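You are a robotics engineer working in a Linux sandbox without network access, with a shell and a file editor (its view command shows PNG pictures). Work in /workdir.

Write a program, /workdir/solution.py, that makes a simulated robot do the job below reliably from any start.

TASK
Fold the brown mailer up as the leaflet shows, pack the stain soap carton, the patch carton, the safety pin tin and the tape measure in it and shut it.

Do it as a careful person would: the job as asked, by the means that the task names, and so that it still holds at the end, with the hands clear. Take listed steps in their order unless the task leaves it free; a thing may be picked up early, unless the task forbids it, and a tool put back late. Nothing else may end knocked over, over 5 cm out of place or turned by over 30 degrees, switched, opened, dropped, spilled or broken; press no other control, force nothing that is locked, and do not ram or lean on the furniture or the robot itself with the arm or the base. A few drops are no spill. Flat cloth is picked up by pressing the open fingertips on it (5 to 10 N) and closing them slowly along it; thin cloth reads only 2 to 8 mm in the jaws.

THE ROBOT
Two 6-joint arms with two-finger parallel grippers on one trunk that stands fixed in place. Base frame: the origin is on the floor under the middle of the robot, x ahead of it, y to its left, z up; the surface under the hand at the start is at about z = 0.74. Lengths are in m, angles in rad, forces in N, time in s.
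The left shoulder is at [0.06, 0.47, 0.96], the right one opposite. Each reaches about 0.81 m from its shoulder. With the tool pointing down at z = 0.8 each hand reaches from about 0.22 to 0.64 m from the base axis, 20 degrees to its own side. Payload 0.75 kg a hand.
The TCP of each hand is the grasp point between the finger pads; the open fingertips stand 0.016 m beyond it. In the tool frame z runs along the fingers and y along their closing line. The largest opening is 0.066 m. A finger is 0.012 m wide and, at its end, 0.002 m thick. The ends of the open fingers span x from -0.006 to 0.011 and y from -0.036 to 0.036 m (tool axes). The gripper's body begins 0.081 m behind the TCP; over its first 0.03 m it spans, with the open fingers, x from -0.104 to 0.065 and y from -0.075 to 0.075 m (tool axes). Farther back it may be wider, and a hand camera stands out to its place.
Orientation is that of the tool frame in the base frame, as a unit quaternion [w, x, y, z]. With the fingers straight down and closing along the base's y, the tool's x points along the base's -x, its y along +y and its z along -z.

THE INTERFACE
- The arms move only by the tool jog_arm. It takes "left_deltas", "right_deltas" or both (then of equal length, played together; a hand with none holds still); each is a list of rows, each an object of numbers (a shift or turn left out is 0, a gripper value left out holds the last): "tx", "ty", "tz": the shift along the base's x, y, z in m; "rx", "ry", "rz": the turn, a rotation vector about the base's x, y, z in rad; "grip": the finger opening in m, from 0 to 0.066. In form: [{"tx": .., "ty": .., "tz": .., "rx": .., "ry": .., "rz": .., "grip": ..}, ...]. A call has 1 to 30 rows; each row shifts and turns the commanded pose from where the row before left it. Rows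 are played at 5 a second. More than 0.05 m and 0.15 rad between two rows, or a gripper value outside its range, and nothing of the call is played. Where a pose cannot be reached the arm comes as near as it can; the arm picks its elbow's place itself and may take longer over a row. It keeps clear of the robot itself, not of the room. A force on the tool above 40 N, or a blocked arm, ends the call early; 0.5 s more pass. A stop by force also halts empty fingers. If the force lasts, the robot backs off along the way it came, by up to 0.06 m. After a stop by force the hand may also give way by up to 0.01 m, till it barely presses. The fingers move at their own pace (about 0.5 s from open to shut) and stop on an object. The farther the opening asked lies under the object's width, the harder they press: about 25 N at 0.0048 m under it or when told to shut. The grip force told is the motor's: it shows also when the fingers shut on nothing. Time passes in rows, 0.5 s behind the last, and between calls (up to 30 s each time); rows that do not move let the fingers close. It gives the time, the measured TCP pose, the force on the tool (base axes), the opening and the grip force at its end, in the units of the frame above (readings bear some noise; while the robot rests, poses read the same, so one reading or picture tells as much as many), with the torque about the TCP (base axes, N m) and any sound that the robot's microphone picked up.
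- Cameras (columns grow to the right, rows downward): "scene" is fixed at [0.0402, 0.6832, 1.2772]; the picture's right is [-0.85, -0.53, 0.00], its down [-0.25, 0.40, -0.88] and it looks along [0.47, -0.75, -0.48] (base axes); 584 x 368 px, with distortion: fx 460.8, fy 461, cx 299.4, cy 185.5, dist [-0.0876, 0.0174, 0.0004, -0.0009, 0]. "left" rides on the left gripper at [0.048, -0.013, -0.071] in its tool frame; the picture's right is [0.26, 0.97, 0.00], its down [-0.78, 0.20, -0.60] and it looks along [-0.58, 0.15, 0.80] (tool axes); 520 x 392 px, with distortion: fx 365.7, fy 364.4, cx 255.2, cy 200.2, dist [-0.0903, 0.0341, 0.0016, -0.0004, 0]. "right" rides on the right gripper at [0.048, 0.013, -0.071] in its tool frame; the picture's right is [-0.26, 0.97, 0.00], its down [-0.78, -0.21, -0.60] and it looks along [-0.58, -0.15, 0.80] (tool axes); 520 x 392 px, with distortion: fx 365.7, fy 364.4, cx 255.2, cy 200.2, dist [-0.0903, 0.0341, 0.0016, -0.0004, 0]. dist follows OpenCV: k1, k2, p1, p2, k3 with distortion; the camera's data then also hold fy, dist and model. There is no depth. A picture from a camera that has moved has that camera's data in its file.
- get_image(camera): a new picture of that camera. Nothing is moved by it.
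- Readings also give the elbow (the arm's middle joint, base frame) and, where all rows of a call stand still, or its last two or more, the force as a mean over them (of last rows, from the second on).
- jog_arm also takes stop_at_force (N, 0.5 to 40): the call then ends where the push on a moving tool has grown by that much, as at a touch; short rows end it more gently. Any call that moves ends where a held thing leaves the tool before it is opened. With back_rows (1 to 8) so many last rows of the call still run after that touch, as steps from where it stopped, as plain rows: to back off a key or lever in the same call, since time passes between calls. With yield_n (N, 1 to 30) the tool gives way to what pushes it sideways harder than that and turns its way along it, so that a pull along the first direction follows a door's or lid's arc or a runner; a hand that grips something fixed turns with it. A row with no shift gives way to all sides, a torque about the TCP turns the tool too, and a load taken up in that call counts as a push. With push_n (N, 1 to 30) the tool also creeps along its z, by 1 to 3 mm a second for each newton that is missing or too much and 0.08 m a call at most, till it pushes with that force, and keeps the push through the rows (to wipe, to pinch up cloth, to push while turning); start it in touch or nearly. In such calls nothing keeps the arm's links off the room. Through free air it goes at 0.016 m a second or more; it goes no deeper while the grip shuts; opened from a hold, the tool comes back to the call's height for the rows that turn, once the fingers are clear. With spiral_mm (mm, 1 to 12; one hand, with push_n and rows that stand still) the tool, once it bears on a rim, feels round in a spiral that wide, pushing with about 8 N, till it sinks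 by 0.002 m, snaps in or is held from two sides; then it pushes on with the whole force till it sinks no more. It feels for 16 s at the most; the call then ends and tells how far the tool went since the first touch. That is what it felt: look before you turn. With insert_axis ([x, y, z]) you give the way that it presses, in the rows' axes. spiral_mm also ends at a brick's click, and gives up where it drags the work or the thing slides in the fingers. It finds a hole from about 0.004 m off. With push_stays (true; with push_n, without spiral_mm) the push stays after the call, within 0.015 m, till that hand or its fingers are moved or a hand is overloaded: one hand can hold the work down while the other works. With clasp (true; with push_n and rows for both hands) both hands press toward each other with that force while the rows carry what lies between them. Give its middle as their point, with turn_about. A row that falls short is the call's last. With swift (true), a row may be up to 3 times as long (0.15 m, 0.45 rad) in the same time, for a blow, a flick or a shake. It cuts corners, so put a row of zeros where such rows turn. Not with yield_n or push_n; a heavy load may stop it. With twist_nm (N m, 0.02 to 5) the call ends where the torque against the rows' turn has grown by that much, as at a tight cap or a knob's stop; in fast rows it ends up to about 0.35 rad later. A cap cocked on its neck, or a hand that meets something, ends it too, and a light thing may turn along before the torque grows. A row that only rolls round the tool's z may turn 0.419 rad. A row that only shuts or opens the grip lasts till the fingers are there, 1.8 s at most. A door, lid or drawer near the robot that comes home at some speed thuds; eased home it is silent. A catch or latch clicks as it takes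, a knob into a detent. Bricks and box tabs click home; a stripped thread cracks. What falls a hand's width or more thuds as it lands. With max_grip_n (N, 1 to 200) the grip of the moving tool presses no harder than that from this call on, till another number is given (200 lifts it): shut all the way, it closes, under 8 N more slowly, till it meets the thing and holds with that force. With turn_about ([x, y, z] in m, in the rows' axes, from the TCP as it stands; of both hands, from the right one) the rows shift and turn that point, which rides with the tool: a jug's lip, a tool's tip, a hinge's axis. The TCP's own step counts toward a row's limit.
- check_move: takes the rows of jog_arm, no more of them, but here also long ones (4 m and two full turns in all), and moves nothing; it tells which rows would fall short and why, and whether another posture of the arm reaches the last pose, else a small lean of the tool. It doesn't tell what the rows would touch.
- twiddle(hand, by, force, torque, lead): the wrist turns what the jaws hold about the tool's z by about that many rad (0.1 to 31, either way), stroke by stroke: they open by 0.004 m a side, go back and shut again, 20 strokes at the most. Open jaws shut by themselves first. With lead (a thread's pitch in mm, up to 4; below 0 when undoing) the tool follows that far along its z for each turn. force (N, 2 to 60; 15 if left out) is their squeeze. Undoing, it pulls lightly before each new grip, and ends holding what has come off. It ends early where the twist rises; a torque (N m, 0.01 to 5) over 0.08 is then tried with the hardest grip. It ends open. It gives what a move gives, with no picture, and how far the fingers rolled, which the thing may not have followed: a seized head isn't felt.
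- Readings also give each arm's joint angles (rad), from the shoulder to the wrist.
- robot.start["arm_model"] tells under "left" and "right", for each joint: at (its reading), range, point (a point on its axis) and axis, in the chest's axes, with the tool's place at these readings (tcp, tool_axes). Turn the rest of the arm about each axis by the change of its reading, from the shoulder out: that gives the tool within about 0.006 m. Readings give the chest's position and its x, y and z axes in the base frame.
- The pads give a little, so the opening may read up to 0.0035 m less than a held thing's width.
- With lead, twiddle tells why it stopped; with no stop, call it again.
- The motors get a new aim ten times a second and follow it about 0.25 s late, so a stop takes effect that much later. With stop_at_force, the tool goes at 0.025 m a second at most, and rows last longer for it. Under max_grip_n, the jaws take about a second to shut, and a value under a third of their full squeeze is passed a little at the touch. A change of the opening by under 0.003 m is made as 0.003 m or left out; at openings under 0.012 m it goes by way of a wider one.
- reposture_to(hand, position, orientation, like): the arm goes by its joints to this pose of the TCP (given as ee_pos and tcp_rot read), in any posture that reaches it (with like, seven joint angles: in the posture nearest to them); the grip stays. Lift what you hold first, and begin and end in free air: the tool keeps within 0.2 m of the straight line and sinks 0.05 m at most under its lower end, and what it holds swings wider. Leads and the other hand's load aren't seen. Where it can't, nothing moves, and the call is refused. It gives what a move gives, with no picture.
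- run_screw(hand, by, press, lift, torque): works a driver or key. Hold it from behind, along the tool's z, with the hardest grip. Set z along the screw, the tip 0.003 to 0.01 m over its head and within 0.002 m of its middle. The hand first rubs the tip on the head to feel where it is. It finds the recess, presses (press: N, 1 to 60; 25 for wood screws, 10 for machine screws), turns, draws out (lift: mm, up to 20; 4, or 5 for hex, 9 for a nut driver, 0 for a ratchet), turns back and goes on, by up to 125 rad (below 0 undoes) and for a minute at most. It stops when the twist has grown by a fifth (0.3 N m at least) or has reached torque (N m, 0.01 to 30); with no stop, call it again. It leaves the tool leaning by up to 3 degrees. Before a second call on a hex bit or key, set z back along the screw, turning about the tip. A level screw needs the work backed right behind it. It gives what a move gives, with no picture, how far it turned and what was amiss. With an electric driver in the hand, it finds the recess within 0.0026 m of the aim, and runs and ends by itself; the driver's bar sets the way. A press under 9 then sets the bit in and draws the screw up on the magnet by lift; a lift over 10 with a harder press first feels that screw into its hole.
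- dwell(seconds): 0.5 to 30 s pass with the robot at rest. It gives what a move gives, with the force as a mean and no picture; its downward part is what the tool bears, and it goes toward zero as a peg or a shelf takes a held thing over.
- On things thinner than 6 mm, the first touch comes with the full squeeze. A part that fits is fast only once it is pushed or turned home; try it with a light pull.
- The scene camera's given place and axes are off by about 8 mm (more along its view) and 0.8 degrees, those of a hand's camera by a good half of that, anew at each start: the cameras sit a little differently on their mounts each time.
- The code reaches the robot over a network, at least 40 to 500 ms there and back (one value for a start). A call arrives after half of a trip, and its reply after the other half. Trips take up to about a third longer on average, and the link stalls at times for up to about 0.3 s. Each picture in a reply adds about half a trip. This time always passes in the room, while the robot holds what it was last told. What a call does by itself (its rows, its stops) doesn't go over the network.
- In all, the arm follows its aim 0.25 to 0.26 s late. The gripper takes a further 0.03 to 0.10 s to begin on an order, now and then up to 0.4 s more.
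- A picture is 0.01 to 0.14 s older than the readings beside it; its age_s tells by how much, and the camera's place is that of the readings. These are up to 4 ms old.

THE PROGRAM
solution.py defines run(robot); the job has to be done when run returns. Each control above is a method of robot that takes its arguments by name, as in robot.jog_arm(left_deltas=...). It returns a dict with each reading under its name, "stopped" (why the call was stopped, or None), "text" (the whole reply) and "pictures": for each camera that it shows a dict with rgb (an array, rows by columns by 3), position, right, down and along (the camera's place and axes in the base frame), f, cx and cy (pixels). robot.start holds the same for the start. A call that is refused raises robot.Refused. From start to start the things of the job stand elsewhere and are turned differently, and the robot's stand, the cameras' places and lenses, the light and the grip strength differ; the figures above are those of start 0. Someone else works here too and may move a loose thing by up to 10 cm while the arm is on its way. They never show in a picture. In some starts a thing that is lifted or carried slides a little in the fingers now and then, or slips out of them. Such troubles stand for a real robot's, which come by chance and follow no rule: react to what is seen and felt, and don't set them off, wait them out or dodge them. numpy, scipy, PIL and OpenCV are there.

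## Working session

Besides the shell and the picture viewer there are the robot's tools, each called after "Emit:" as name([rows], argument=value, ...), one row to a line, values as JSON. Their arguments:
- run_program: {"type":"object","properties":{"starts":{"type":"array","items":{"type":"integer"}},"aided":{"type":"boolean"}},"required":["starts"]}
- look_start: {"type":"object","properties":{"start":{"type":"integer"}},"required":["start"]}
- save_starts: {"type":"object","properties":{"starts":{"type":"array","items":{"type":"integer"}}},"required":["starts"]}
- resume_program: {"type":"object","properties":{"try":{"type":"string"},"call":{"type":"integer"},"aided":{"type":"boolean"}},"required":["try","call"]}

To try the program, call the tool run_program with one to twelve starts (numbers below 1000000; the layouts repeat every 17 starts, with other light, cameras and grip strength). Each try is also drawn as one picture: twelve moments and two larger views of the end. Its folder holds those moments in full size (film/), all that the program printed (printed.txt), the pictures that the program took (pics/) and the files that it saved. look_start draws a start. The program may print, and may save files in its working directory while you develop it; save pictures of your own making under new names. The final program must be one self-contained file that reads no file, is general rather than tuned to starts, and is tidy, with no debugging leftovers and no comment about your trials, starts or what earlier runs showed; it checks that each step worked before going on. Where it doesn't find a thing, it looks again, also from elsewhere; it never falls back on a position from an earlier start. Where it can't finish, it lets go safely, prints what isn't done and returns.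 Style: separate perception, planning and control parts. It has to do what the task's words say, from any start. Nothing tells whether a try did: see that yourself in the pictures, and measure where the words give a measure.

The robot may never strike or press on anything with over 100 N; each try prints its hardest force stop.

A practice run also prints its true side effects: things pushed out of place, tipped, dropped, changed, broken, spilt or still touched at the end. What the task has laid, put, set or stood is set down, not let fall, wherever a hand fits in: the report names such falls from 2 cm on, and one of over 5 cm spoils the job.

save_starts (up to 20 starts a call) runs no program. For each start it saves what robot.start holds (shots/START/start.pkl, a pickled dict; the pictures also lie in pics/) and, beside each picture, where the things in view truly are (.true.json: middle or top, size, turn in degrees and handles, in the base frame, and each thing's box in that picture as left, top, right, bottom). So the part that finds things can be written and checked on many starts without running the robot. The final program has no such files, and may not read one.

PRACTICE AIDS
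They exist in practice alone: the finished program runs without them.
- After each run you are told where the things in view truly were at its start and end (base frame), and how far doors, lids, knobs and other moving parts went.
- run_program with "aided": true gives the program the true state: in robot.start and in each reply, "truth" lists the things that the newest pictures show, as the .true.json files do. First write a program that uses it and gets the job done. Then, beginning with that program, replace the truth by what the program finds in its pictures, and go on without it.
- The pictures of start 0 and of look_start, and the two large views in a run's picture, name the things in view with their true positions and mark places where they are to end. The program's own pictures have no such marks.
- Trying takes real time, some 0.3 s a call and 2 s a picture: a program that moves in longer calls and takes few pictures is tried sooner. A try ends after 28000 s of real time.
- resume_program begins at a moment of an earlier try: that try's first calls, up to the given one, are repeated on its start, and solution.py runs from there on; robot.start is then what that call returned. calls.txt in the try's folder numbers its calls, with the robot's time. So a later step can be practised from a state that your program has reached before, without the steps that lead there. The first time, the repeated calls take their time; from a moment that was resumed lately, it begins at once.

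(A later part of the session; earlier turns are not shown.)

Emit:
run_program(starts=[17,20,24,25,27,30,31,33], aided=true)

```text
start 17: the program ran to its end; ended at 308 s after 199 calls; force stops 0; side effects: none; picture: runs/073_start17/film.png
truly, at the start (base frame, m): brown mailer middle [0.346, -0.151, 0.741], turned -104.0 degrees; stain soap carton middle [0.353, 0.232, 0.757], turned 0.0 degrees; brown mailer inside top [0.35, -0.152, 0.743], turned -104.0 degrees; patch carton middle [0.475, 0.148, 0.756], turned 0.0 degrees; safety pin tin middle [0.353, 0.148, 0.757], turned -90.0 degrees; tape measure middle [0.477, 0.232, 0.756], turned 0.0 degrees; brown mailer front wall middle [0.251, -0.127, 0.741], turned to 0.0 degrees (shut 90.0, open 0.0); brown mailer back wall middle [0.441, -0.174, 0.741], turned to -0.0 degrees (shut 90.0, open 0.0); brown mailer left outer wall middle [0.379, -0.02, 0.741], turned to 0.0 degrees (shut 90.0, open 0.0); brown mailer left front ear middle [0.283, -0.002, 0.741], turned to -0.0 degrees (shut 90.0, open 0.0); brown mailer right outer wall middle [0.314, -0.282, 0.741], turned to 0.0 degrees (shut 90.0, open 0.0); brown mailer left wall top middle [0.387, 0.014, 0.741], turned to 0.0 degrees (shut 90.0, open 0.0); brown mailer left back ear middle [0.471, -0.048, 0.741], turned to 0.0 degrees (shut 90.0, open 0.0); brown mailer right back ear middle [0.409, -0.3, 0.741], turned to 0.0 degrees (shut 90.0, open 0.0); brown mailer right wall top middle [0.305, -0.316, 0.741], turned to 0.0 degrees (shut 90.0, open 0.0); brown mailer left inner wall middle [0.395, 0.047, 0.741], turned to 0.0 degrees (shut 90.0, open 0.0)
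truly, at the end (base frame, m): brown mailer middle [0.381, -0.196, 0.741], turned -88.0 degrees; stain soap carton middle [0.353, 0.232, 0.757], turned 0.0 degrees; brown mailer inside top [0.385, -0.196, 0.743], turned -88.0 degrees; patch carton middle [0.475, 0.148, 0.756], turned 0.0 degrees; safety pin tin middle [0.353, 0.148, 0.757], turned -90.0 degrees; tape measure middle [0.477, 0.232, 0.756], turned 0.0 degrees; goods board middle [0.415, 0.19, 0.744], turned -90.0 degrees; brown mailer left inner wall middle [0.375, 0.006, 0.752], turned to 19.4 degrees (shut 90.0, open 0.0); brown mailer right inner wall middle [0.387, -0.399, 0.751], turned to 18.3 degrees (shut 90.0, open 0.0); brown mailer left lid wing middle [0.485, -0.077, 0.864], turned to 0.7 degrees (shut 90.0, open 0.0); brown mailer right lid wing middle [0.492, -0.308, 0.864], turned to 0.1 degrees (shut 90.0, open 0.0); brown mailer left wall top middle [0.376, -0.027, 0.742], turned to -0.2 degrees (shut 90.0, open 0.0); brown mailer right wall top middle [0.386, -0.366, 0.742], turned to -0.1 degrees (shut 90.0, open 0.0); brown mailer right front ear middle [0.31, -0.328, 0.771], turned to -1.0 degrees (shut 90.0, open 0.0); brown mailer left front ear middle [0.302, -0.069, 0.771], turned to -0.9 degrees (shut 90.0, open 0.0); brown mailer left back ear middle [0.455, -0.064, 0.77], turned to -1.1 degrees (shut 90.0, open 0.0)
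truly, parts that move: brown mailer front wall turns from 90 (shut) to 0 (open) degrees: 0 at the start, 0 to 136.4 on the way, 75.2 at the end; brown mailer back wall turns from 90 (shut) to 0 (open) degrees: -0 at the start, -0.2 to 80.1 on the way, 69 at the end; brown mailer left outer wall turns from 90 (shut) to 0 (open) degrees: 0 at the start, -0.1 to 0.5 on the way, 0.2 at the end; brown mailer left front ear turns from 90 (shut) to 0 (open) degrees: -0 at the start, -6.6 to 0.7 on the way, -0.9 at the end; brown mailer right outer wall turns from 90 (shut) to 0 (open) degrees: 0 at the start, -0.1 to 0.2 on the way, 0 at the end; brown mailer left wall top turns from 90 (shut) to 0 (open) degrees: 0 at the start, -0.2 to 1 on the way, -0.2 at the end; brown mailer left back ear turns from 90 (shut) to 0 (open) degrees: 0 at the start, -13 to 0.2 on the way, -1.1 at the end; brown mailer right back ear turns from 90 (shut) to 0 (open) degrees: 0 at the start, -1.1 to 158.3 on the way, 86.9 at the end
Trying to fold in the right ears: the right hand cannot reach [ 275. -387.  799.]
Trying to fold in the right ears: the right hand cannot reach [ 274. -387.  799.]
Trying to fold in the right ears: the right hand cannot reach [ 273. -388.  799.]
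Trying to fold in the right ears: the right hand cannot reach [ 272. -388.  799.]
Not done: fold in the right ears, fold in the left ears, roll over the right wall, roll over the left wall, pack the patch carton, pack the tape measure, pack the safety pin tin, pack the stain soap carton, shut the mailer.
done

start 20: the program ran to its end; ended at 583 s after 368 calls; force stops 0; side effects: none; picture: runs/073_start20/film.png
truly, at the start (base frame, m): brown mailer middle [0.238, -0.177, 0.741], turned -94.0 degrees; stain soap carton middle [0.253, 0.232, 0.757], turned 0.0 degrees; brown mailer inside top [0.242, -0.178, 0.743], turned -94.0 degrees; patch carton middle [0.375, 0.148, 0.756], turned 0.0 degrees; safety pin tin middle [0.253, 0.148, 0.757], turned -90.0 degrees; tape measure middle [0.377, 0.232, 0.756], turned 0.0 degrees; brown mailer left back ear middle [0.343, -0.054, 0.741], turned to 0.0 degrees (shut 90.0, open 0.0); brown mailer back wall middle [0.336, -0.184, 0.741], turned to -0.0 degrees (shut 90.0, open 0.0); brown mailer left lid wing middle [0.441, -0.075, 0.741], turned to 0.0 degrees (shut 90.0, open 0.0); brown mailer left outer wall middle [0.247, -0.043, 0.741], turned to 0.0 degrees (shut 90.0, open 0.0); brown mailer lid middle [0.432, -0.19, 0.741], turned to 0.0 degrees (shut 90.0, open 0.0); brown mailer left wall top middle [0.249, -0.008, 0.741], turned to 0.0 degrees (shut 90.0, open 0.0); brown mailer left inner wall middle [0.251, 0.026, 0.741], turned to 0.0 degrees (shut 90.0, open 0.0); goods board middle [0.315, 0.19, 0.744], turned -90.0 degrees; brown mailer tuck flap middle [0.525, -0.196, 0.741], turned to -0.0 degrees (shut 90.0, open 0.0); brown mailer right back ear middle [0.326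, -0.313, 0.741], turned to 0.0 degrees (shut 90.0, open 0.0)
truly, at the end (base frame, m): brown mailer right wall top middle [0.356, -0.143, 0.805], turned to 81.7 degrees (shut 90.0, open 0.0); brown mailer left wall top middle [0.361, 0.058, 0.805], turned to 80.4 degrees (shut 90.0, open 0.0); goods board middle [0.315, 0.19, 0.744], turned -90.0 degrees; brown mailer right outer wall middle [0.356, -0.146, 0.773], turned to 89.6 degrees (shut 90.0, open 0.0); brown mailer right lid wing middle [0.356, -0.135, 0.779], turned to 89.0 degrees (shut 90.0, open 0.0); brown mailer right inner wall middle [0.356, -0.139, 0.774], turned to 97.6 degrees (shut 90.0, open 0.0); brown mailer left outer wall middle [0.361, 0.061, 0.773], turned to 89.6 degrees (shut 90.0, open 0.0); brown mailer left lid wing middle [0.361, 0.05, 0.779], turned to 89.0 degrees (shut 90.0, open 0.0); brown mailer left inner wall middle [0.361, 0.054, 0.775], turned to 98.8 degrees (shut 90.0, open 0.0); brown mailer lid middle [0.359, -0.043, 0.802], turned to 91.3 degrees (shut 90.0, open 0.0); brown mailer front wall middle [0.292, -0.041, 0.773], turned to 89.2 degrees (shut 90.0, open 0.0); brown mailer tuck flap middle [0.295, -0.041, 0.772], turned to 88.2 degrees (shut 90.0, open 0.0); brown mailer back wall middle [0.425, -0.044, 0.773], turned to 90.7 degrees (shut 90.0, open 0.0); mailer leaflet middle [0.725, -0.144, 0.873], turned -90.0 degrees
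truly, parts that move: brown mailer left back ear turns from 90 (shut) to 0 (open) degrees: 0 at the start, -11 to 156.4 on the way, 89.6 at the end; brown mailer back wall turns from 90 (shut) to 0 (open) degrees: -0 at the start, -0 to 91.2 on the way, 90.7 at the end; brown mailer left lid wing turns from 90 (shut) to 0 (open) degrees: 0 at the start, -12 to 96.5 on the way, 89 at the end; brown mailer left outer wall turns from 90 (shut) to 0 (open) degrees: 0 at the start, -0.5 to 90.4 on the way, 89.6 at the end; brown mailer lid turns from 90 (shut) to 0 (open) degrees: 0 at the start, -3.3 to 91.3 on the way, 91.3 at the end; brown mailer left wall top turns from 90 (shut) to 0 (open) degrees: 0 at the start, -2.2 to 98.2 on the way, 80.4 at the end; brown mailer left inner wall turns from 90 (shut) to 0 (open) degrees: 0 at the start, 0 to 109.7 on the way, 98.8 at the end; brown mailer tuck flap turns from 90 (shut) to 0 (open) degrees: -0 at the start, -3.2 to 105.8 on the way, 88.2 at the end
The mailer is folded, packed and shut.
done

start 24: the program ran to its end; ended at 670 s after 372 calls; force stops 0; side effects: none; picture: runs/073_start24/film.png
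truly, at the start (base frame, m): brown mailer middle [0.248, -0.262, 0.741], turned -92.0 degrees; stain soap carton middle [0.253, 0.182, 0.757], turned 0.0 degrees; brown mailer inside top [0.252, -0.262, 0.743], turned -92.0 degrees; patch carton middle [0.375, 0.098, 0.756], turned 0.0 degrees; safety pin tin middle [0.253, 0.098, 0.757], turned -90.0 degrees; tape measure middle [0.377, 0.182, 0.756], turned 0.0 degrees; goods board middle [0.315, 0.14, 0.744], turned -90.0 degrees; brown mailer left inner wall middle [0.255, -0.058, 0.741], turned to 0.0 degrees (shut 90.0, open 0.0); brown mailer left wall top middle [0.254, -0.093, 0.741], turned to 0.0 degrees (shut 90.0, open 0.0); brown mailer left outer wall middle [0.253, -0.127, 0.741], turned to 0.0 degrees (shut 90.0, open 0.0); brown mailer left back ear middle [0.349, -0.136, 0.741], turned to 0.0 degrees (shut 90.0, open 0.0); brown mailer left front ear middle [0.156, -0.129, 0.741], turned to -0.0 degrees (shut 90.0, open 0.0); brown mailer left lid wing middle [0.448, -0.154, 0.741], turned to 0.0 degrees (shut 90.0, open 0.0); brown mailer back wall middle [0.346, -0.266, 0.741], turned to -0.0 degrees (shut 90.0, open 0.0); brown mailer front wall middle [0.15, -0.259, 0.741], turned to 0.0 degrees (shut 90.0, open 0.0); brown mailer lid middle [0.442, -0.269, 0.741], turned to 0.0 degrees (shut 90.0, open 0.0)
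truly, at the end (base frame, m): brown mailer right wall top middle [0.35, -0.159, 0.805], turned to 82.5 degrees (shut 90.0, open 0.0); brown mailer left wall top middle [0.351, 0.042, 0.805], turned to 81.0 degrees (shut 90.0, open 0.0); goods board middle [0.315, 0.14, 0.744], turned -90.0 degrees; brown mailer right outer wall middle [0.35, -0.162, 0.773], turned to 89.6 degrees (shut 90.0, open 0.0); brown mailer right lid wing middle [0.35, -0.151, 0.779], turned to 89.0 degrees (shut 90.0, open 0.0); brown mailer right inner wall middle [0.35, -0.155, 0.774], turned to 96.8 degrees (shut 90.0, open 0.0); brown mailer left outer wall middle [0.351, 0.045, 0.773], turned to 89.6 degrees (shut 90.0, open 0.0); brown mailer left lid wing middle [0.351, 0.034, 0.779], turned to 89.0 degrees (shut 90.0, open 0.0); brown mailer left inner wall middle [0.351, 0.038, 0.775], turned to 98.3 degrees (shut 90.0, open 0.0); brown mailer lid middle [0.351, -0.059, 0.802], turned to 90.9 degrees (shut 90.0, open 0.0); brown mailer front wall middle [0.284, -0.058, 0.773], turned to 89.2 degrees (shut 90.0, open 0.0); brown mailer tuck flap middle [0.287, -0.058, 0.772], turned to 88.6 degrees (shut 90.0, open 0.0); brown mailer back wall middle [0.416, -0.059, 0.773], turned to 91.1 degrees (shut 90.0, open 0.0); mailer leaflet middle [0.728, -0.204, 0.873], turned -99.0 degrees
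truly, parts that move: brown mailer left inner wall turns from 90 (shut) to 0 (open) degrees: 0 at the start, 0 to 109.8 on the way, 98.3 at the end; brown mailer left wall top turns from 90 (shut) to 0 (open) degrees: 0 at the start, -0.2 to 97.9 on the way, 81 at the end; brown mailer left outer wall turns from 90 (shut) to 0 (open) degrees: 0 at the start, -0.7 to 90.4 on the way, 89.6 at the end; brown mailer left back ear turns from 90 (shut) to 0 (open) degrees: 0 at the start, -11.7 to 160.1 on the way, 89.6 at the end; brown mailer left front ear turns from 90 (shut) to 0 (open) degrees: -0 at the start, -7.4 to 157.3 on the way, 89.6 at the end; brown mailer left lid wing turns from 90 (shut) to 0 (open) degrees: 0 at the start, -9.4 to 94.2 on the way, 89 at the end; brown mailer back wall turns from 90 (shut) to 0 (open) degrees: -0 at the start, -0 to 91.2 on the way, 91.1 at the end; brown mailer front wall turns from 90 (shut) to 0 (open) degrees: 0 at the start, 0 to 137.1 on the way, 89.2 at the end
The mailer is folded, packed and shut.
done

start 25: the program ran to its end; ended at 689 s after 401 calls; force stops 0; side effects: none; picture: runs/073_start25/film.png
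truly, at the start (base frame, m): brown mailer middle [0.344, -0.15, 0.741], turned -108.0 degrees; stain soap carton middle [0.353, 0.232, 0.757], turned 0.0 degrees; brown mailer inside top [0.348, -0.152, 0.743], turned -108.0 degrees; patch carton middle [0.475, 0.148, 0.756], turned 0.0 degrees; safety pin tin middle [0.353, 0.148, 0.757], turned -90.0 degrees; tape measure middle [0.477, 0.232, 0.756], turned 0.0 degrees; brown mailer front wall middle [0.251, -0.12, 0.741], turned to 0.0 degrees (shut 90.0, open 0.0); goods board middle [0.415, 0.19, 0.744], turned -90.0 degrees; brown mailer back wall middle [0.437, -0.181, 0.741], turned to -0.0 degrees (shut 90.0, open 0.0); brown mailer left outer wall middle [0.386, -0.022, 0.741], turned to 0.0 degrees (shut 90.0, open 0.0); brown mailer left front ear middle [0.293, 0.003, 0.741], turned to -0.0 degrees (shut 90.0, open 0.0); brown mailer right outer wall middle [0.302, -0.279, 0.741], turned to 0.0 degrees (shut 90.0, open 0.0); brown mailer left wall top middle [0.397, 0.011, 0.741], turned to 0.0 degrees (shut 90.0, open 0.0); brown mailer right front ear middle [0.212, -0.244, 0.741], turned to -0.0 degrees (shut 90.0, open 0.0); brown mailer left back ear middle [0.476, -0.057, 0.741], turned to 0.0 degrees (shut 90.0, open 0.0); brown mailer right back ear middle [0.396, -0.304, 0.741], turned to 0.0 degrees (shut 90.0, open 0.0)
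truly, at the end (base frame, m): brown mailer left wall top middle [0.353, 0.057, 0.805], turned to 79.7 degrees (shut 90.0, open 0.0); brown mailer right wall top middle [0.356, -0.144, 0.805], turned to 81.1 degrees (shut 90.0, open 0.0); brown mailer left outer wall middle [0.353, 0.06, 0.773], turned to 89.7 degrees (shut 90.0, open 0.0); brown mailer right outer wall middle [0.356, -0.147, 0.773], turned to 89.6 degrees (shut 90.0, open 0.0); brown mailer left lid wing middle [0.352, 0.049, 0.779], turned to 89.0 degrees (shut 90.0, open 0.0); brown mailer left inner wall middle [0.353, 0.053, 0.775], turned to 99.5 degrees (shut 90.0, open 0.0); goods board middle [0.415, 0.19, 0.744], turned -90.0 degrees; brown mailer right lid wing middle [0.355, -0.136, 0.779], turned to 89.0 degrees (shut 90.0, open 0.0); brown mailer right inner wall middle [0.356, -0.14, 0.775], turned to 98.1 degrees (shut 90.0, open 0.0); brown mailer lid middle [0.354, -0.044, 0.802], turned to 90.9 degrees (shut 90.0, open 0.0); brown mailer front wall middle [0.287, -0.045, 0.773], turned to 89.2 degrees (shut 90.0, open 0.0); brown mailer tuck flap middle [0.29, -0.045, 0.772], turned to 88.7 degrees (shut 90.0, open 0.0); brown mailer back wall middle [0.42, -0.043, 0.773], turned to 91.1 degrees (shut 90.0, open 0.0)
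truly, parts that move: brown mailer front wall turns from 90 (shut) to 0 (open) degrees: 0 at the start, 0 to 135.2 on the way, 89.2 at the end; brown mailer back wall turns from 90 (shut) to 0 (open) degrees: -0 at the start, -0 to 91.2 on the way, 91.1 at the end; brown mailer left outer wall turns from 90 (shut) to 0 (open) degrees: 0 at the start, -0.1 to 90.4 on the way, 89.7 at the end; brown mailer left front ear turns from 90 (shut) to 0 (open) degrees: -0 at the start, -1.7 to 90 on the way, 89.6 at the end; brown mailer right outer wall turns from 90 (shut) to 0 (open) degrees: 0 at the start, -0.1 to 90.4 on the way, 89.6 at the end; brown mailer left wall top turns from 90 (shut) to 0 (open) degrees: 0 at the start, -2.7 to 86.7 on the way, 79.7 at the end; brown mailer right front ear turns from 90 (shut) to 0 (open) degrees: -0 at the start, -1.7 to 158.9 on the way, 89.6 at the end; brown mailer left back ear turns from 90 (shut) to 0 (open) degrees: 0 at the start, -11.5 to 151.6 on the way, 89.6 at the end
The mailer is folded, packed and shut.
done

start 27: the program ran to its end; ended at 627 s after 350 calls; force stops 0; side effects: none; picture: runs/073_start27/film.png
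truly, at the start (base frame, m): brown mailer middle [0.287, -0.244, 0.741], turned -102.0 degrees; stain soap carton middle [0.303, 0.132, 0.757], turned 0.0 degrees; brown mailer inside top [0.291, -0.245, 0.743], turned -102.0 degrees; patch carton middle [0.425, 0.048, 0.756], turned 0.0 degrees; safety pin tin middle [0.303, 0.048, 0.757], turned -90.0 degrees; tape measure middle [0.427, 0.132, 0.756], turned 0.0 degrees; goods board middle [0.365, 0.09, 0.744], turned -90.0 degrees; brown mailer left inner wall middle [0.33, -0.044, 0.741], turned to 0.0 degrees (shut 90.0, open 0.0); brown mailer left wall top middle [0.323, -0.078, 0.741], turned to 0.0 degrees (shut 90.0, open 0.0); brown mailer left outer wall middle [0.316, -0.112, 0.741], turned to 0.0 degrees (shut 90.0, open 0.0); brown mailer left front ear middle [0.22, -0.096, 0.741], turned to -0.0 degrees (shut 90.0, open 0.0); brown mailer left back ear middle [0.409, -0.137, 0.741], turned to 0.0 degrees (shut 90.0, open 0.0); brown mailer back wall middle [0.383, -0.264, 0.741], turned to -0.0 degrees (shut 90.0, open 0.0); brown mailer front wall middle [0.192, -0.223, 0.741], turned to 0.0 degrees (shut 90.0, open 0.0); brown mailer left lid wing middle [0.503, -0.172, 0.741], turned to 0.0 degrees (shut 90.0, open 0.0); brown mailer lid middle [0.477, -0.285, 0.741], turned to 0.0 degrees (shut 90.0, open 0.0)
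truly, at the end (base frame, m): brown mailer middle [0.341, -0.11, 0.741], turned -90.0 degrees; stain soap carton middle [0.303, 0.132, 0.757], turned 0.0 degrees; brown mailer inside top [0.345, -0.11, 0.743], turned -90.0 degrees; patch carton middle [0.344, -0.065, 0.751], turned -1.0 degrees; safety pin tin middle [0.303, 0.048, 0.757], turned -90.0 degrees; tape measure middle [0.371, -0.168, 0.751], turned 0.0 degrees; brown mailer left lid wing middle [0.409, 0.006, 0.871], turned to -1.2 degrees (shut 90.0, open 0.0); brown mailer right lid wing middle [0.407, -0.225, 0.871], turned to 2.1 degrees (shut 90.0, open 0.0); goods board middle [0.365, 0.09, 0.744], turned -90.0 degrees; brown mailer left wall top middle [0.341, -0.009, 0.805], turned to 81.1 degrees (shut 90.0, open 0.0); brown mailer right wall top middle [0.341, -0.21, 0.805], turned to 81.7 degrees (shut 90.0, open 0.0); brown mailer left outer wall middle [0.341, -0.006, 0.773], turned to 89.6 degrees (shut 90.0, open 0.0); brown mailer left front ear middle [0.305, -0.009, 0.772], turned to 89.6 degrees (shut 90.0, open 0.0); brown mailer right outer wall middle [0.341, -0.213, 0.773], turned to 89.6 degrees (shut 90.0, open 0.0); brown mailer left inner wall middle [0.341, -0.013, 0.775], turned to 98.1 degrees (shut 90.0, open 0.0); brown mailer right front ear middle [0.304, -0.21, 0.772], turned to 89.6 degrees (shut 90.0, open 0.0)
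truly, parts that move: brown mailer left inner wall turns from 90 (shut) to 0 (open) degrees: 0 at the start, 0 to 110.2 on the way, 98.1 at the end; brown mailer left wall top turns from 90 (shut) to 0 (open) degrees: 0 at the start, -1 to 98.2 on the way, 81.1 at the end; brown mailer left outer wall turns from 90 (shut) to 0 (open) degrees: 0 at the start, -4.4 to 90.4 on the way, 89.6 at the end; brown mailer left front ear turns from 90 (shut) to 0 (open) degrees: -0 at the start, -15.6 to 158.9 on the way, 89.6 at the end; brown mailer left back ear turns from 90 (shut) to 0 (open) degrees: 0 at the start, -9.8 to 157.1 on the way, 89.6 at the end; brown mailer back wall turns from 90 (shut) to 0 (open) degrees: -0 at the start, -0 to 90 on the way, 90 at the end; brown mailer front wall turns from 90 (shut) to 0 (open) degrees: 0 at the start, 0 to 137 on the way, 89.7 at the end; brown mailer left lid wing turns from 90 (shut) to 0 (open) degrees: 0 at the start, -2.7 to 1.3 on the way, -1.2 at the end
Trying to pack the safety pin tin: the left hand cannot reach [308.  53. 794.]
Trying to pack the safety pin tin: the left hand cannot reach [308.  53. 844.]
Trying to pack the safety pin tin: the left hand cannot reach [308.  53. 844.]
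Trying to pack the safety pin tin: the left hand cannot reach [308.  53. 844.]
Not done: pack the safety pin tin, pack the stain soap carton, shut the mailer.
done

start 30: the program ran to its end; ended at 573 s after 379 calls; force stops 0; side effects: none; picture: runs/073_start30/film.png
truly, at the start (base frame, m): brown mailer middle [0.285, -0.07, 0.741], turned -90.0 degrees; stain soap carton middle [0.253, 0.332, 0.757], turned 0.0 degrees; brown mailer inside top [0.289, -0.07, 0.743], turned -90.0 degrees; patch carton middle [0.375, 0.248, 0.756], turned 0.0 degrees; safety pin tin middle [0.253, 0.248, 0.757], turned -90.0 degrees; tape measure middle [0.377, 0.332, 0.756], turned 0.0 degrees; brown mailer back wall middle [0.383, -0.07, 0.741], turned to -0.0 degrees (shut 90.0, open 0.0); brown mailer left back ear middle [0.382, 0.06, 0.741], turned to 0.0 degrees (shut 90.0, open 0.0); brown mailer left outer wall middle [0.285, 0.065, 0.741], turned to 0.0 degrees (shut 90.0, open 0.0); brown mailer left wall top middle [0.285, 0.1, 0.741], turned to 0.0 degrees (shut 90.0, open 0.0); brown mailer left lid wing middle [0.481, 0.045, 0.741], turned to 0.0 degrees (shut 90.0, open 0.0); brown mailer lid middle [0.479, -0.07, 0.741], turned to 0.0 degrees (shut 90.0, open 0.0); brown mailer left inner wall middle [0.285, 0.134, 0.741], turned to 0.0 degrees (shut 90.0, open 0.0); brown mailer left front ear middle [0.188, 0.06, 0.741], turned to -0.0 degrees (shut 90.0, open 0.0); brown mailer front wall middle [0.187, -0.07, 0.741], turned to 0.0 degrees (shut 90.0, open 0.0); brown mailer right back ear middle [0.382, -0.2, 0.741], turned to 0.0 degrees (shut 90.0, open 0.0)
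truly, at the end (base frame, m): brown mailer right wall top middle [0.353, -0.143, 0.805], turned to 81.3 degrees (shut 90.0, open 0.0); brown mailer left wall top middle [0.36, 0.057, 0.805], turned to 80.3 degrees (shut 90.0, open 0.0); brown mailer right outer wall middle [0.353, -0.146, 0.773], turned to 89.6 degrees (shut 90.0, open 0.0); brown mailer right lid wing middle [0.353, -0.135, 0.779], turned to 89.0 degrees (shut 90.0, open 0.0); brown mailer right inner wall middle [0.354, -0.139, 0.775], turned to 98.0 degrees (shut 90.0, open 0.0); brown mailer left outer wall middle [0.36, 0.061, 0.773], turned to 89.6 degrees (shut 90.0, open 0.0); goods board middle [0.315, 0.29, 0.744], turned -90.0 degrees; brown mailer left lid wing middle [0.359, 0.05, 0.779], turned to 89.0 degrees (shut 90.0, open 0.0); brown mailer left inner wall middle [0.36, 0.054, 0.775], turned to 99.0 degrees (shut 90.0, open 0.0); brown mailer lid middle [0.357, -0.043, 0.802], turned to 91.0 degrees (shut 90.0, open 0.0); brown mailer front wall middle [0.29, -0.041, 0.773], turned to 89.2 degrees (shut 90.0, open 0.0); brown mailer tuck flap middle [0.293, -0.041, 0.772], turned to 88.6 degrees (shut 90.0, open 0.0); brown mailer back wall middle [0.422, -0.045, 0.773], turned to 91.0 degrees (shut 90.0, open 0.0)
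truly, parts that move: brown mailer back wall turns from 90 (shut) to 0 (open) degrees: -0 at the start, -0.1 to 91.2 on the way, 91 at the end; brown mailer left back ear turns from 90 (shut) to 0 (open) degrees: 0 at the start, -11.6 to 159.8 on the way, 89.6 at the end; brown mailer left outer wall turns from 90 (shut) to 0 (open) degrees: 0 at the start, -0.1 to 90.4 on the way, 89.6 at the end; brown mailer left wall top turns from 90 (shut) to 0 (open) degrees: 0 at the start, -6.6 to 98.1 on the way, 80.3 at the end; brown mailer left lid wing turns from 90 (shut) to 0 (open) degrees: 0 at the start, -11.9 to 95.4 on the way, 89 at the end; brown mailer lid turns from 90 (shut) to 0 (open) degrees: 0 at the start, -2.8 to 91 on the way, 91 at the end; brown mailer left inner wall turns from 90 (shut) to 0 (open) degrees: 0 at the start, 0 to 109.5 on the way, 99 at the end; brown mailer left front ear turns from 90 (shut) to 0 (open) degrees: -0 at the start, -3.5 to 157.6 on the way, 89.6 at the end
The mailer is folded, packed and shut.
done

start 31: the program ran to its end; ended at 567 s after 347 calls; force stops 1, the hardest at 61 N; side effects: none; picture: runs/073_start31/film.png
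truly, at the start (base frame, m): brown mailer middle [0.298, -0.194, 0.741], turned -74.0 degrees; stain soap carton middle [0.303, 0.182, 0.757], turned 0.0 degrees; brown mailer inside top [0.302, -0.193, 0.743], turned -74.0 degrees; patch carton middle [0.425, 0.098, 0.756], turned 0.0 degrees; safety pin tin middle [0.303, 0.098, 0.757], turned -90.0 degrees; tape measure middle [0.427, 0.182, 0.756], turned 0.0 degrees; brown mailer back wall middle [0.392, -0.167, 0.741], turned to -0.0 degrees (shut 90.0, open 0.0); goods board middle [0.365, 0.14, 0.744], turned -90.0 degrees; brown mailer left back ear middle [0.355, -0.043, 0.741], turned to 0.0 degrees (shut 90.0, open 0.0); brown mailer left outer wall middle [0.261, -0.065, 0.741], turned to 0.0 degrees (shut 90.0, open 0.0); brown mailer left wall top middle [0.251, -0.031, 0.741], turned to 0.0 degrees (shut 90.0, open 0.0); brown mailer lid middle [0.485, -0.141, 0.741], turned to 0.0 degrees (shut 90.0, open 0.0); brown mailer front wall middle [0.204, -0.221, 0.741], turned to 0.0 degrees (shut 90.0, open 0.0); brown mailer left lid wing middle [0.455, -0.029, 0.741], turned to 0.0 degrees (shut 90.0, open 0.0); brown mailer left inner wall middle [0.242, 0.002, 0.741], turned to 0.0 degrees (shut 90.0, open 0.0); brown mailer left front ear middle [0.169, -0.096, 0.741], turned to -0.0 degrees (shut 90.0, open 0.0)
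truly, at the end (base frame, m): brown mailer middle [0.344, -0.272, 0.741], turned -78.0 degrees; stain soap carton middle [0.303, 0.182, 0.757], turned 0.0 degrees; brown mailer inside top [0.348, -0.271, 0.743], turned -78.0 degrees; patch carton middle [0.425, 0.098, 0.756], turned 0.0 degrees; safety pin tin middle [0.303, 0.098, 0.757], turned -90.0 degrees; tape measure middle [0.427, 0.182, 0.756], turned 0.0 degrees; brown mailer left lid wing middle [0.409, -0.14, 0.869], turned to 1.3 degrees (shut 90.0, open 0.0); goods board middle [0.365, 0.14, 0.744], turned -90.0 degrees; brown mailer left inner wall middle [0.302, -0.074, 0.753], turned to 19.6 degrees (shut 90.0, open 0.0); brown mailer right wall top middle [0.375, -0.415, 0.79], turned to 54.2 degrees (shut 90.0, open 0.0); brown mailer right inner wall middle [0.368, -0.387, 0.806], turned to 55.7 degrees (shut 90.0, open 0.0); brown mailer left wall top middle [0.308, -0.106, 0.742], turned to 0.9 degrees (shut 90.0, open 0.0); brown mailer right lid wing middle [0.457, -0.366, 0.869], turned to 2.6 degrees (shut 90.0, open 0.0); brown mailer right front ear middle [0.322, -0.382, 0.778], turned to 85.0 degrees (shut 90.0, open 0.0); brown mailer left back ear middle [0.364, -0.16, 0.777], turned to 79.2 degrees (shut 90.0, open 0.0); brown mailer right outer wall middle [0.37, -0.394, 0.764], turned to 46.1 degrees (shut 90.0, open 0.0)
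truly, parts that move: brown mailer back wall turns from 90 (shut) to 0 (open) degrees: -0 at the start, -0 to 92 on the way, 79.1 at the end; brown mailer left back ear turns from 90 (shut) to 0 (open) degrees: 0 at the start, -11.4 to 159.3 on the way, 79.2 at the end; brown mailer left outer wall turns from 90 (shut) to 0 (open) degrees: 0 at the start, -0.1 to 2.1 on the way, 0.6 at the end; brown mailer left wall top turns from 90 (shut) to 0 (open) degrees: 0 at the start, -0.2 to 0.9 on the way, 0.9 at the end; brown mailer lid turns from 90 (shut) to 0 (open) degrees: 0 at the start, -2.9 to 9 on the way, -0.8 at the end; brown mailer front wall turns from 90 (shut) to 0 (open) degrees: 0 at the start, 0 to 136.9 on the way, 83.3 at the end; brown mailer left lid wing turns from 90 (shut) to 0 (open) degrees: 0 at the start, -7.3 to 3.7 on the way, 1.3 at the end; brown mailer left inner wall turns from 90 (shut) to 0 (open) degrees: 0 at the start, 0 to 46 on the way, 19.6 at the end
Trying to roll over the right wall: the right wall's tabs did not click
Trying to roll over the right wall: the crease of the right outer part stands at 54 degrees
Trying to roll over the right wall: the crease of the right outer part stands at 55 degrees
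Trying to roll over the right wall: stopped in row 2 (right hand): the force on the tool passed its limit at 61 N (the readings are from after the stop); the commanded pose is now the measured one
Not done: roll over the right wall, roll over the left wall, pack the patch carton, pack the tape measure, pack the safety pin tin, pack the stain soap carton, shut the mailer.
done

start 33: the program ran to its end; ended at 660 s after 399 calls; force stops 0; side effects: none; picture: runs/073_start33/film.png
truly, at the start (base frame, m): brown mailer middle [0.309, -0.248, 0.741], turned -91.0 degrees; stain soap carton middle [0.303, 0.182, 0.757], turned 0.0 degrees; brown mailer inside top [0.313, -0.248, 0.743], turned -91.0 degrees; patch carton middle [0.425, 0.098, 0.756], turned 0.0 degrees; safety pin tin middle [0.303, 0.098, 0.757], turned -90.0 degrees; tape measure middle [0.427, 0.182, 0.756], turned 0.0 degrees; goods board middle [0.365, 0.14, 0.744], turned -90.0 degrees; brown mailer left inner wall middle [0.314, -0.044, 0.741], turned to 0.0 degrees (shut 90.0, open 0.0); brown mailer back wall middle [0.407, -0.251, 0.741], turned to -0.0 degrees (shut 90.0, open 0.0); brown mailer left back ear middle [0.409, -0.121, 0.741], turned to 0.0 degrees (shut 90.0, open 0.0); brown mailer left outer wall middle [0.313, -0.113, 0.741], turned to 0.0 degrees (shut 90.0, open 0.0); brown mailer left wall top middle [0.313, -0.079, 0.741], turned to 0.0 degrees (shut 90.0, open 0.0); brown mailer front wall middle [0.212, -0.246, 0.741], turned to 0.0 degrees (shut 90.0, open 0.0); brown mailer lid middle [0.504, -0.253, 0.741], turned to 0.0 degrees (shut 90.0, open 0.0); brown mailer left lid wing middle [0.508, -0.138, 0.741], turned to 0.0 degrees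 (shut 90.0, open 0.0); brown mailer left front ear middle [0.216, -0.116, 0.741], turned to -0.0 degrees (shut 90.0, open 0.0)
truly, at the end (base frame, m): brown mailer right wall top middle [0.348, -0.153, 0.805], turned to 80.3 degrees (shut 90.0, open 0.0); brown mailer left wall top middle [0.35, 0.047, 0.805], turned to 80.4 degrees (shut 90.0, open 0.0); goods board middle [0.365, 0.14, 0.744], turned -90.0 degrees; brown mailer right outer wall middle [0.348, -0.156, 0.773], turned to 89.6 degrees (shut 90.0, open 0.0); brown mailer right lid wing middle [0.348, -0.145, 0.779], turned to 89.0 degrees (shut 90.0, open 0.0); brown mailer right inner wall middle [0.348, -0.149, 0.775], turned to 99.0 degrees (shut 90.0, open 0.0); brown mailer left outer wall middle [0.35, 0.051, 0.773], turned to 89.6 degrees (shut 90.0, open 0.0); brown mailer left lid wing middle [0.349, 0.04, 0.779], turned to 89.0 degrees (shut 90.0, open 0.0); brown mailer left inner wall middle [0.35, 0.044, 0.775], turned to 98.8 degrees (shut 90.0, open 0.0); brown mailer lid middle [0.349, -0.053, 0.802], turned to 91.0 degrees (shut 90.0, open 0.0); brown mailer front wall middle [0.282, -0.052, 0.773], turned to 89.2 degrees (shut 90.0, open 0.0); brown mailer tuck flap middle [0.285, -0.052, 0.772], turned to 88.6 degrees (shut 90.0, open 0.0); brown mailer back wall middle [0.415, -0.053, 0.773], turned to 91.0 degrees (shut 90.0, open 0.0)
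truly, parts that move: brown mailer left inner wall turns from 90 (shut) to 0 (open) degrees: 0 at the start, 0 to 109.7 on the way, 98.8 at the end; brown mailer back wall turns from 90 (shut) to 0 (open) degrees: -0 at the start, -0 to 91.2 on the way, 91 at the end; brown mailer left back ear turns from 90 (shut) to 0 (open) degrees: 0 at the start, -12.5 to 154.3 on the way, 89.6 at the end; brown mailer left outer wall turns from 90 (shut) to 0 (open) degrees: 0 at the start, -0.1 to 90.4 on the way, 89.6 at the end; brown mailer left wall top turns from 90 (shut) to 0 (open) degrees: 0 at the start, -2.8 to 98.1 on the way, 80.4 at the end; brown mailer front wall turns from 90 (shut) to 0 (open) degrees: 0 at the start, 0 to 138 on the way, 89.2 at the end; brown mailer lid turns from 90 (shut) to 0 (open) degrees: 0 at the start, -4.3 to 91 on the way, 91 at the end; brown mailer left lid wing turns from 90 (shut) to 0 (open) degrees: 0 at the start, -13.1 to 95 on the way, 89 at the end
Trying to pack the tape measure: stopped in row 6 (left hand): the held thing left the tool; the commanded pose is now the measured one
The mailer is folded, packed and shut.
done
```

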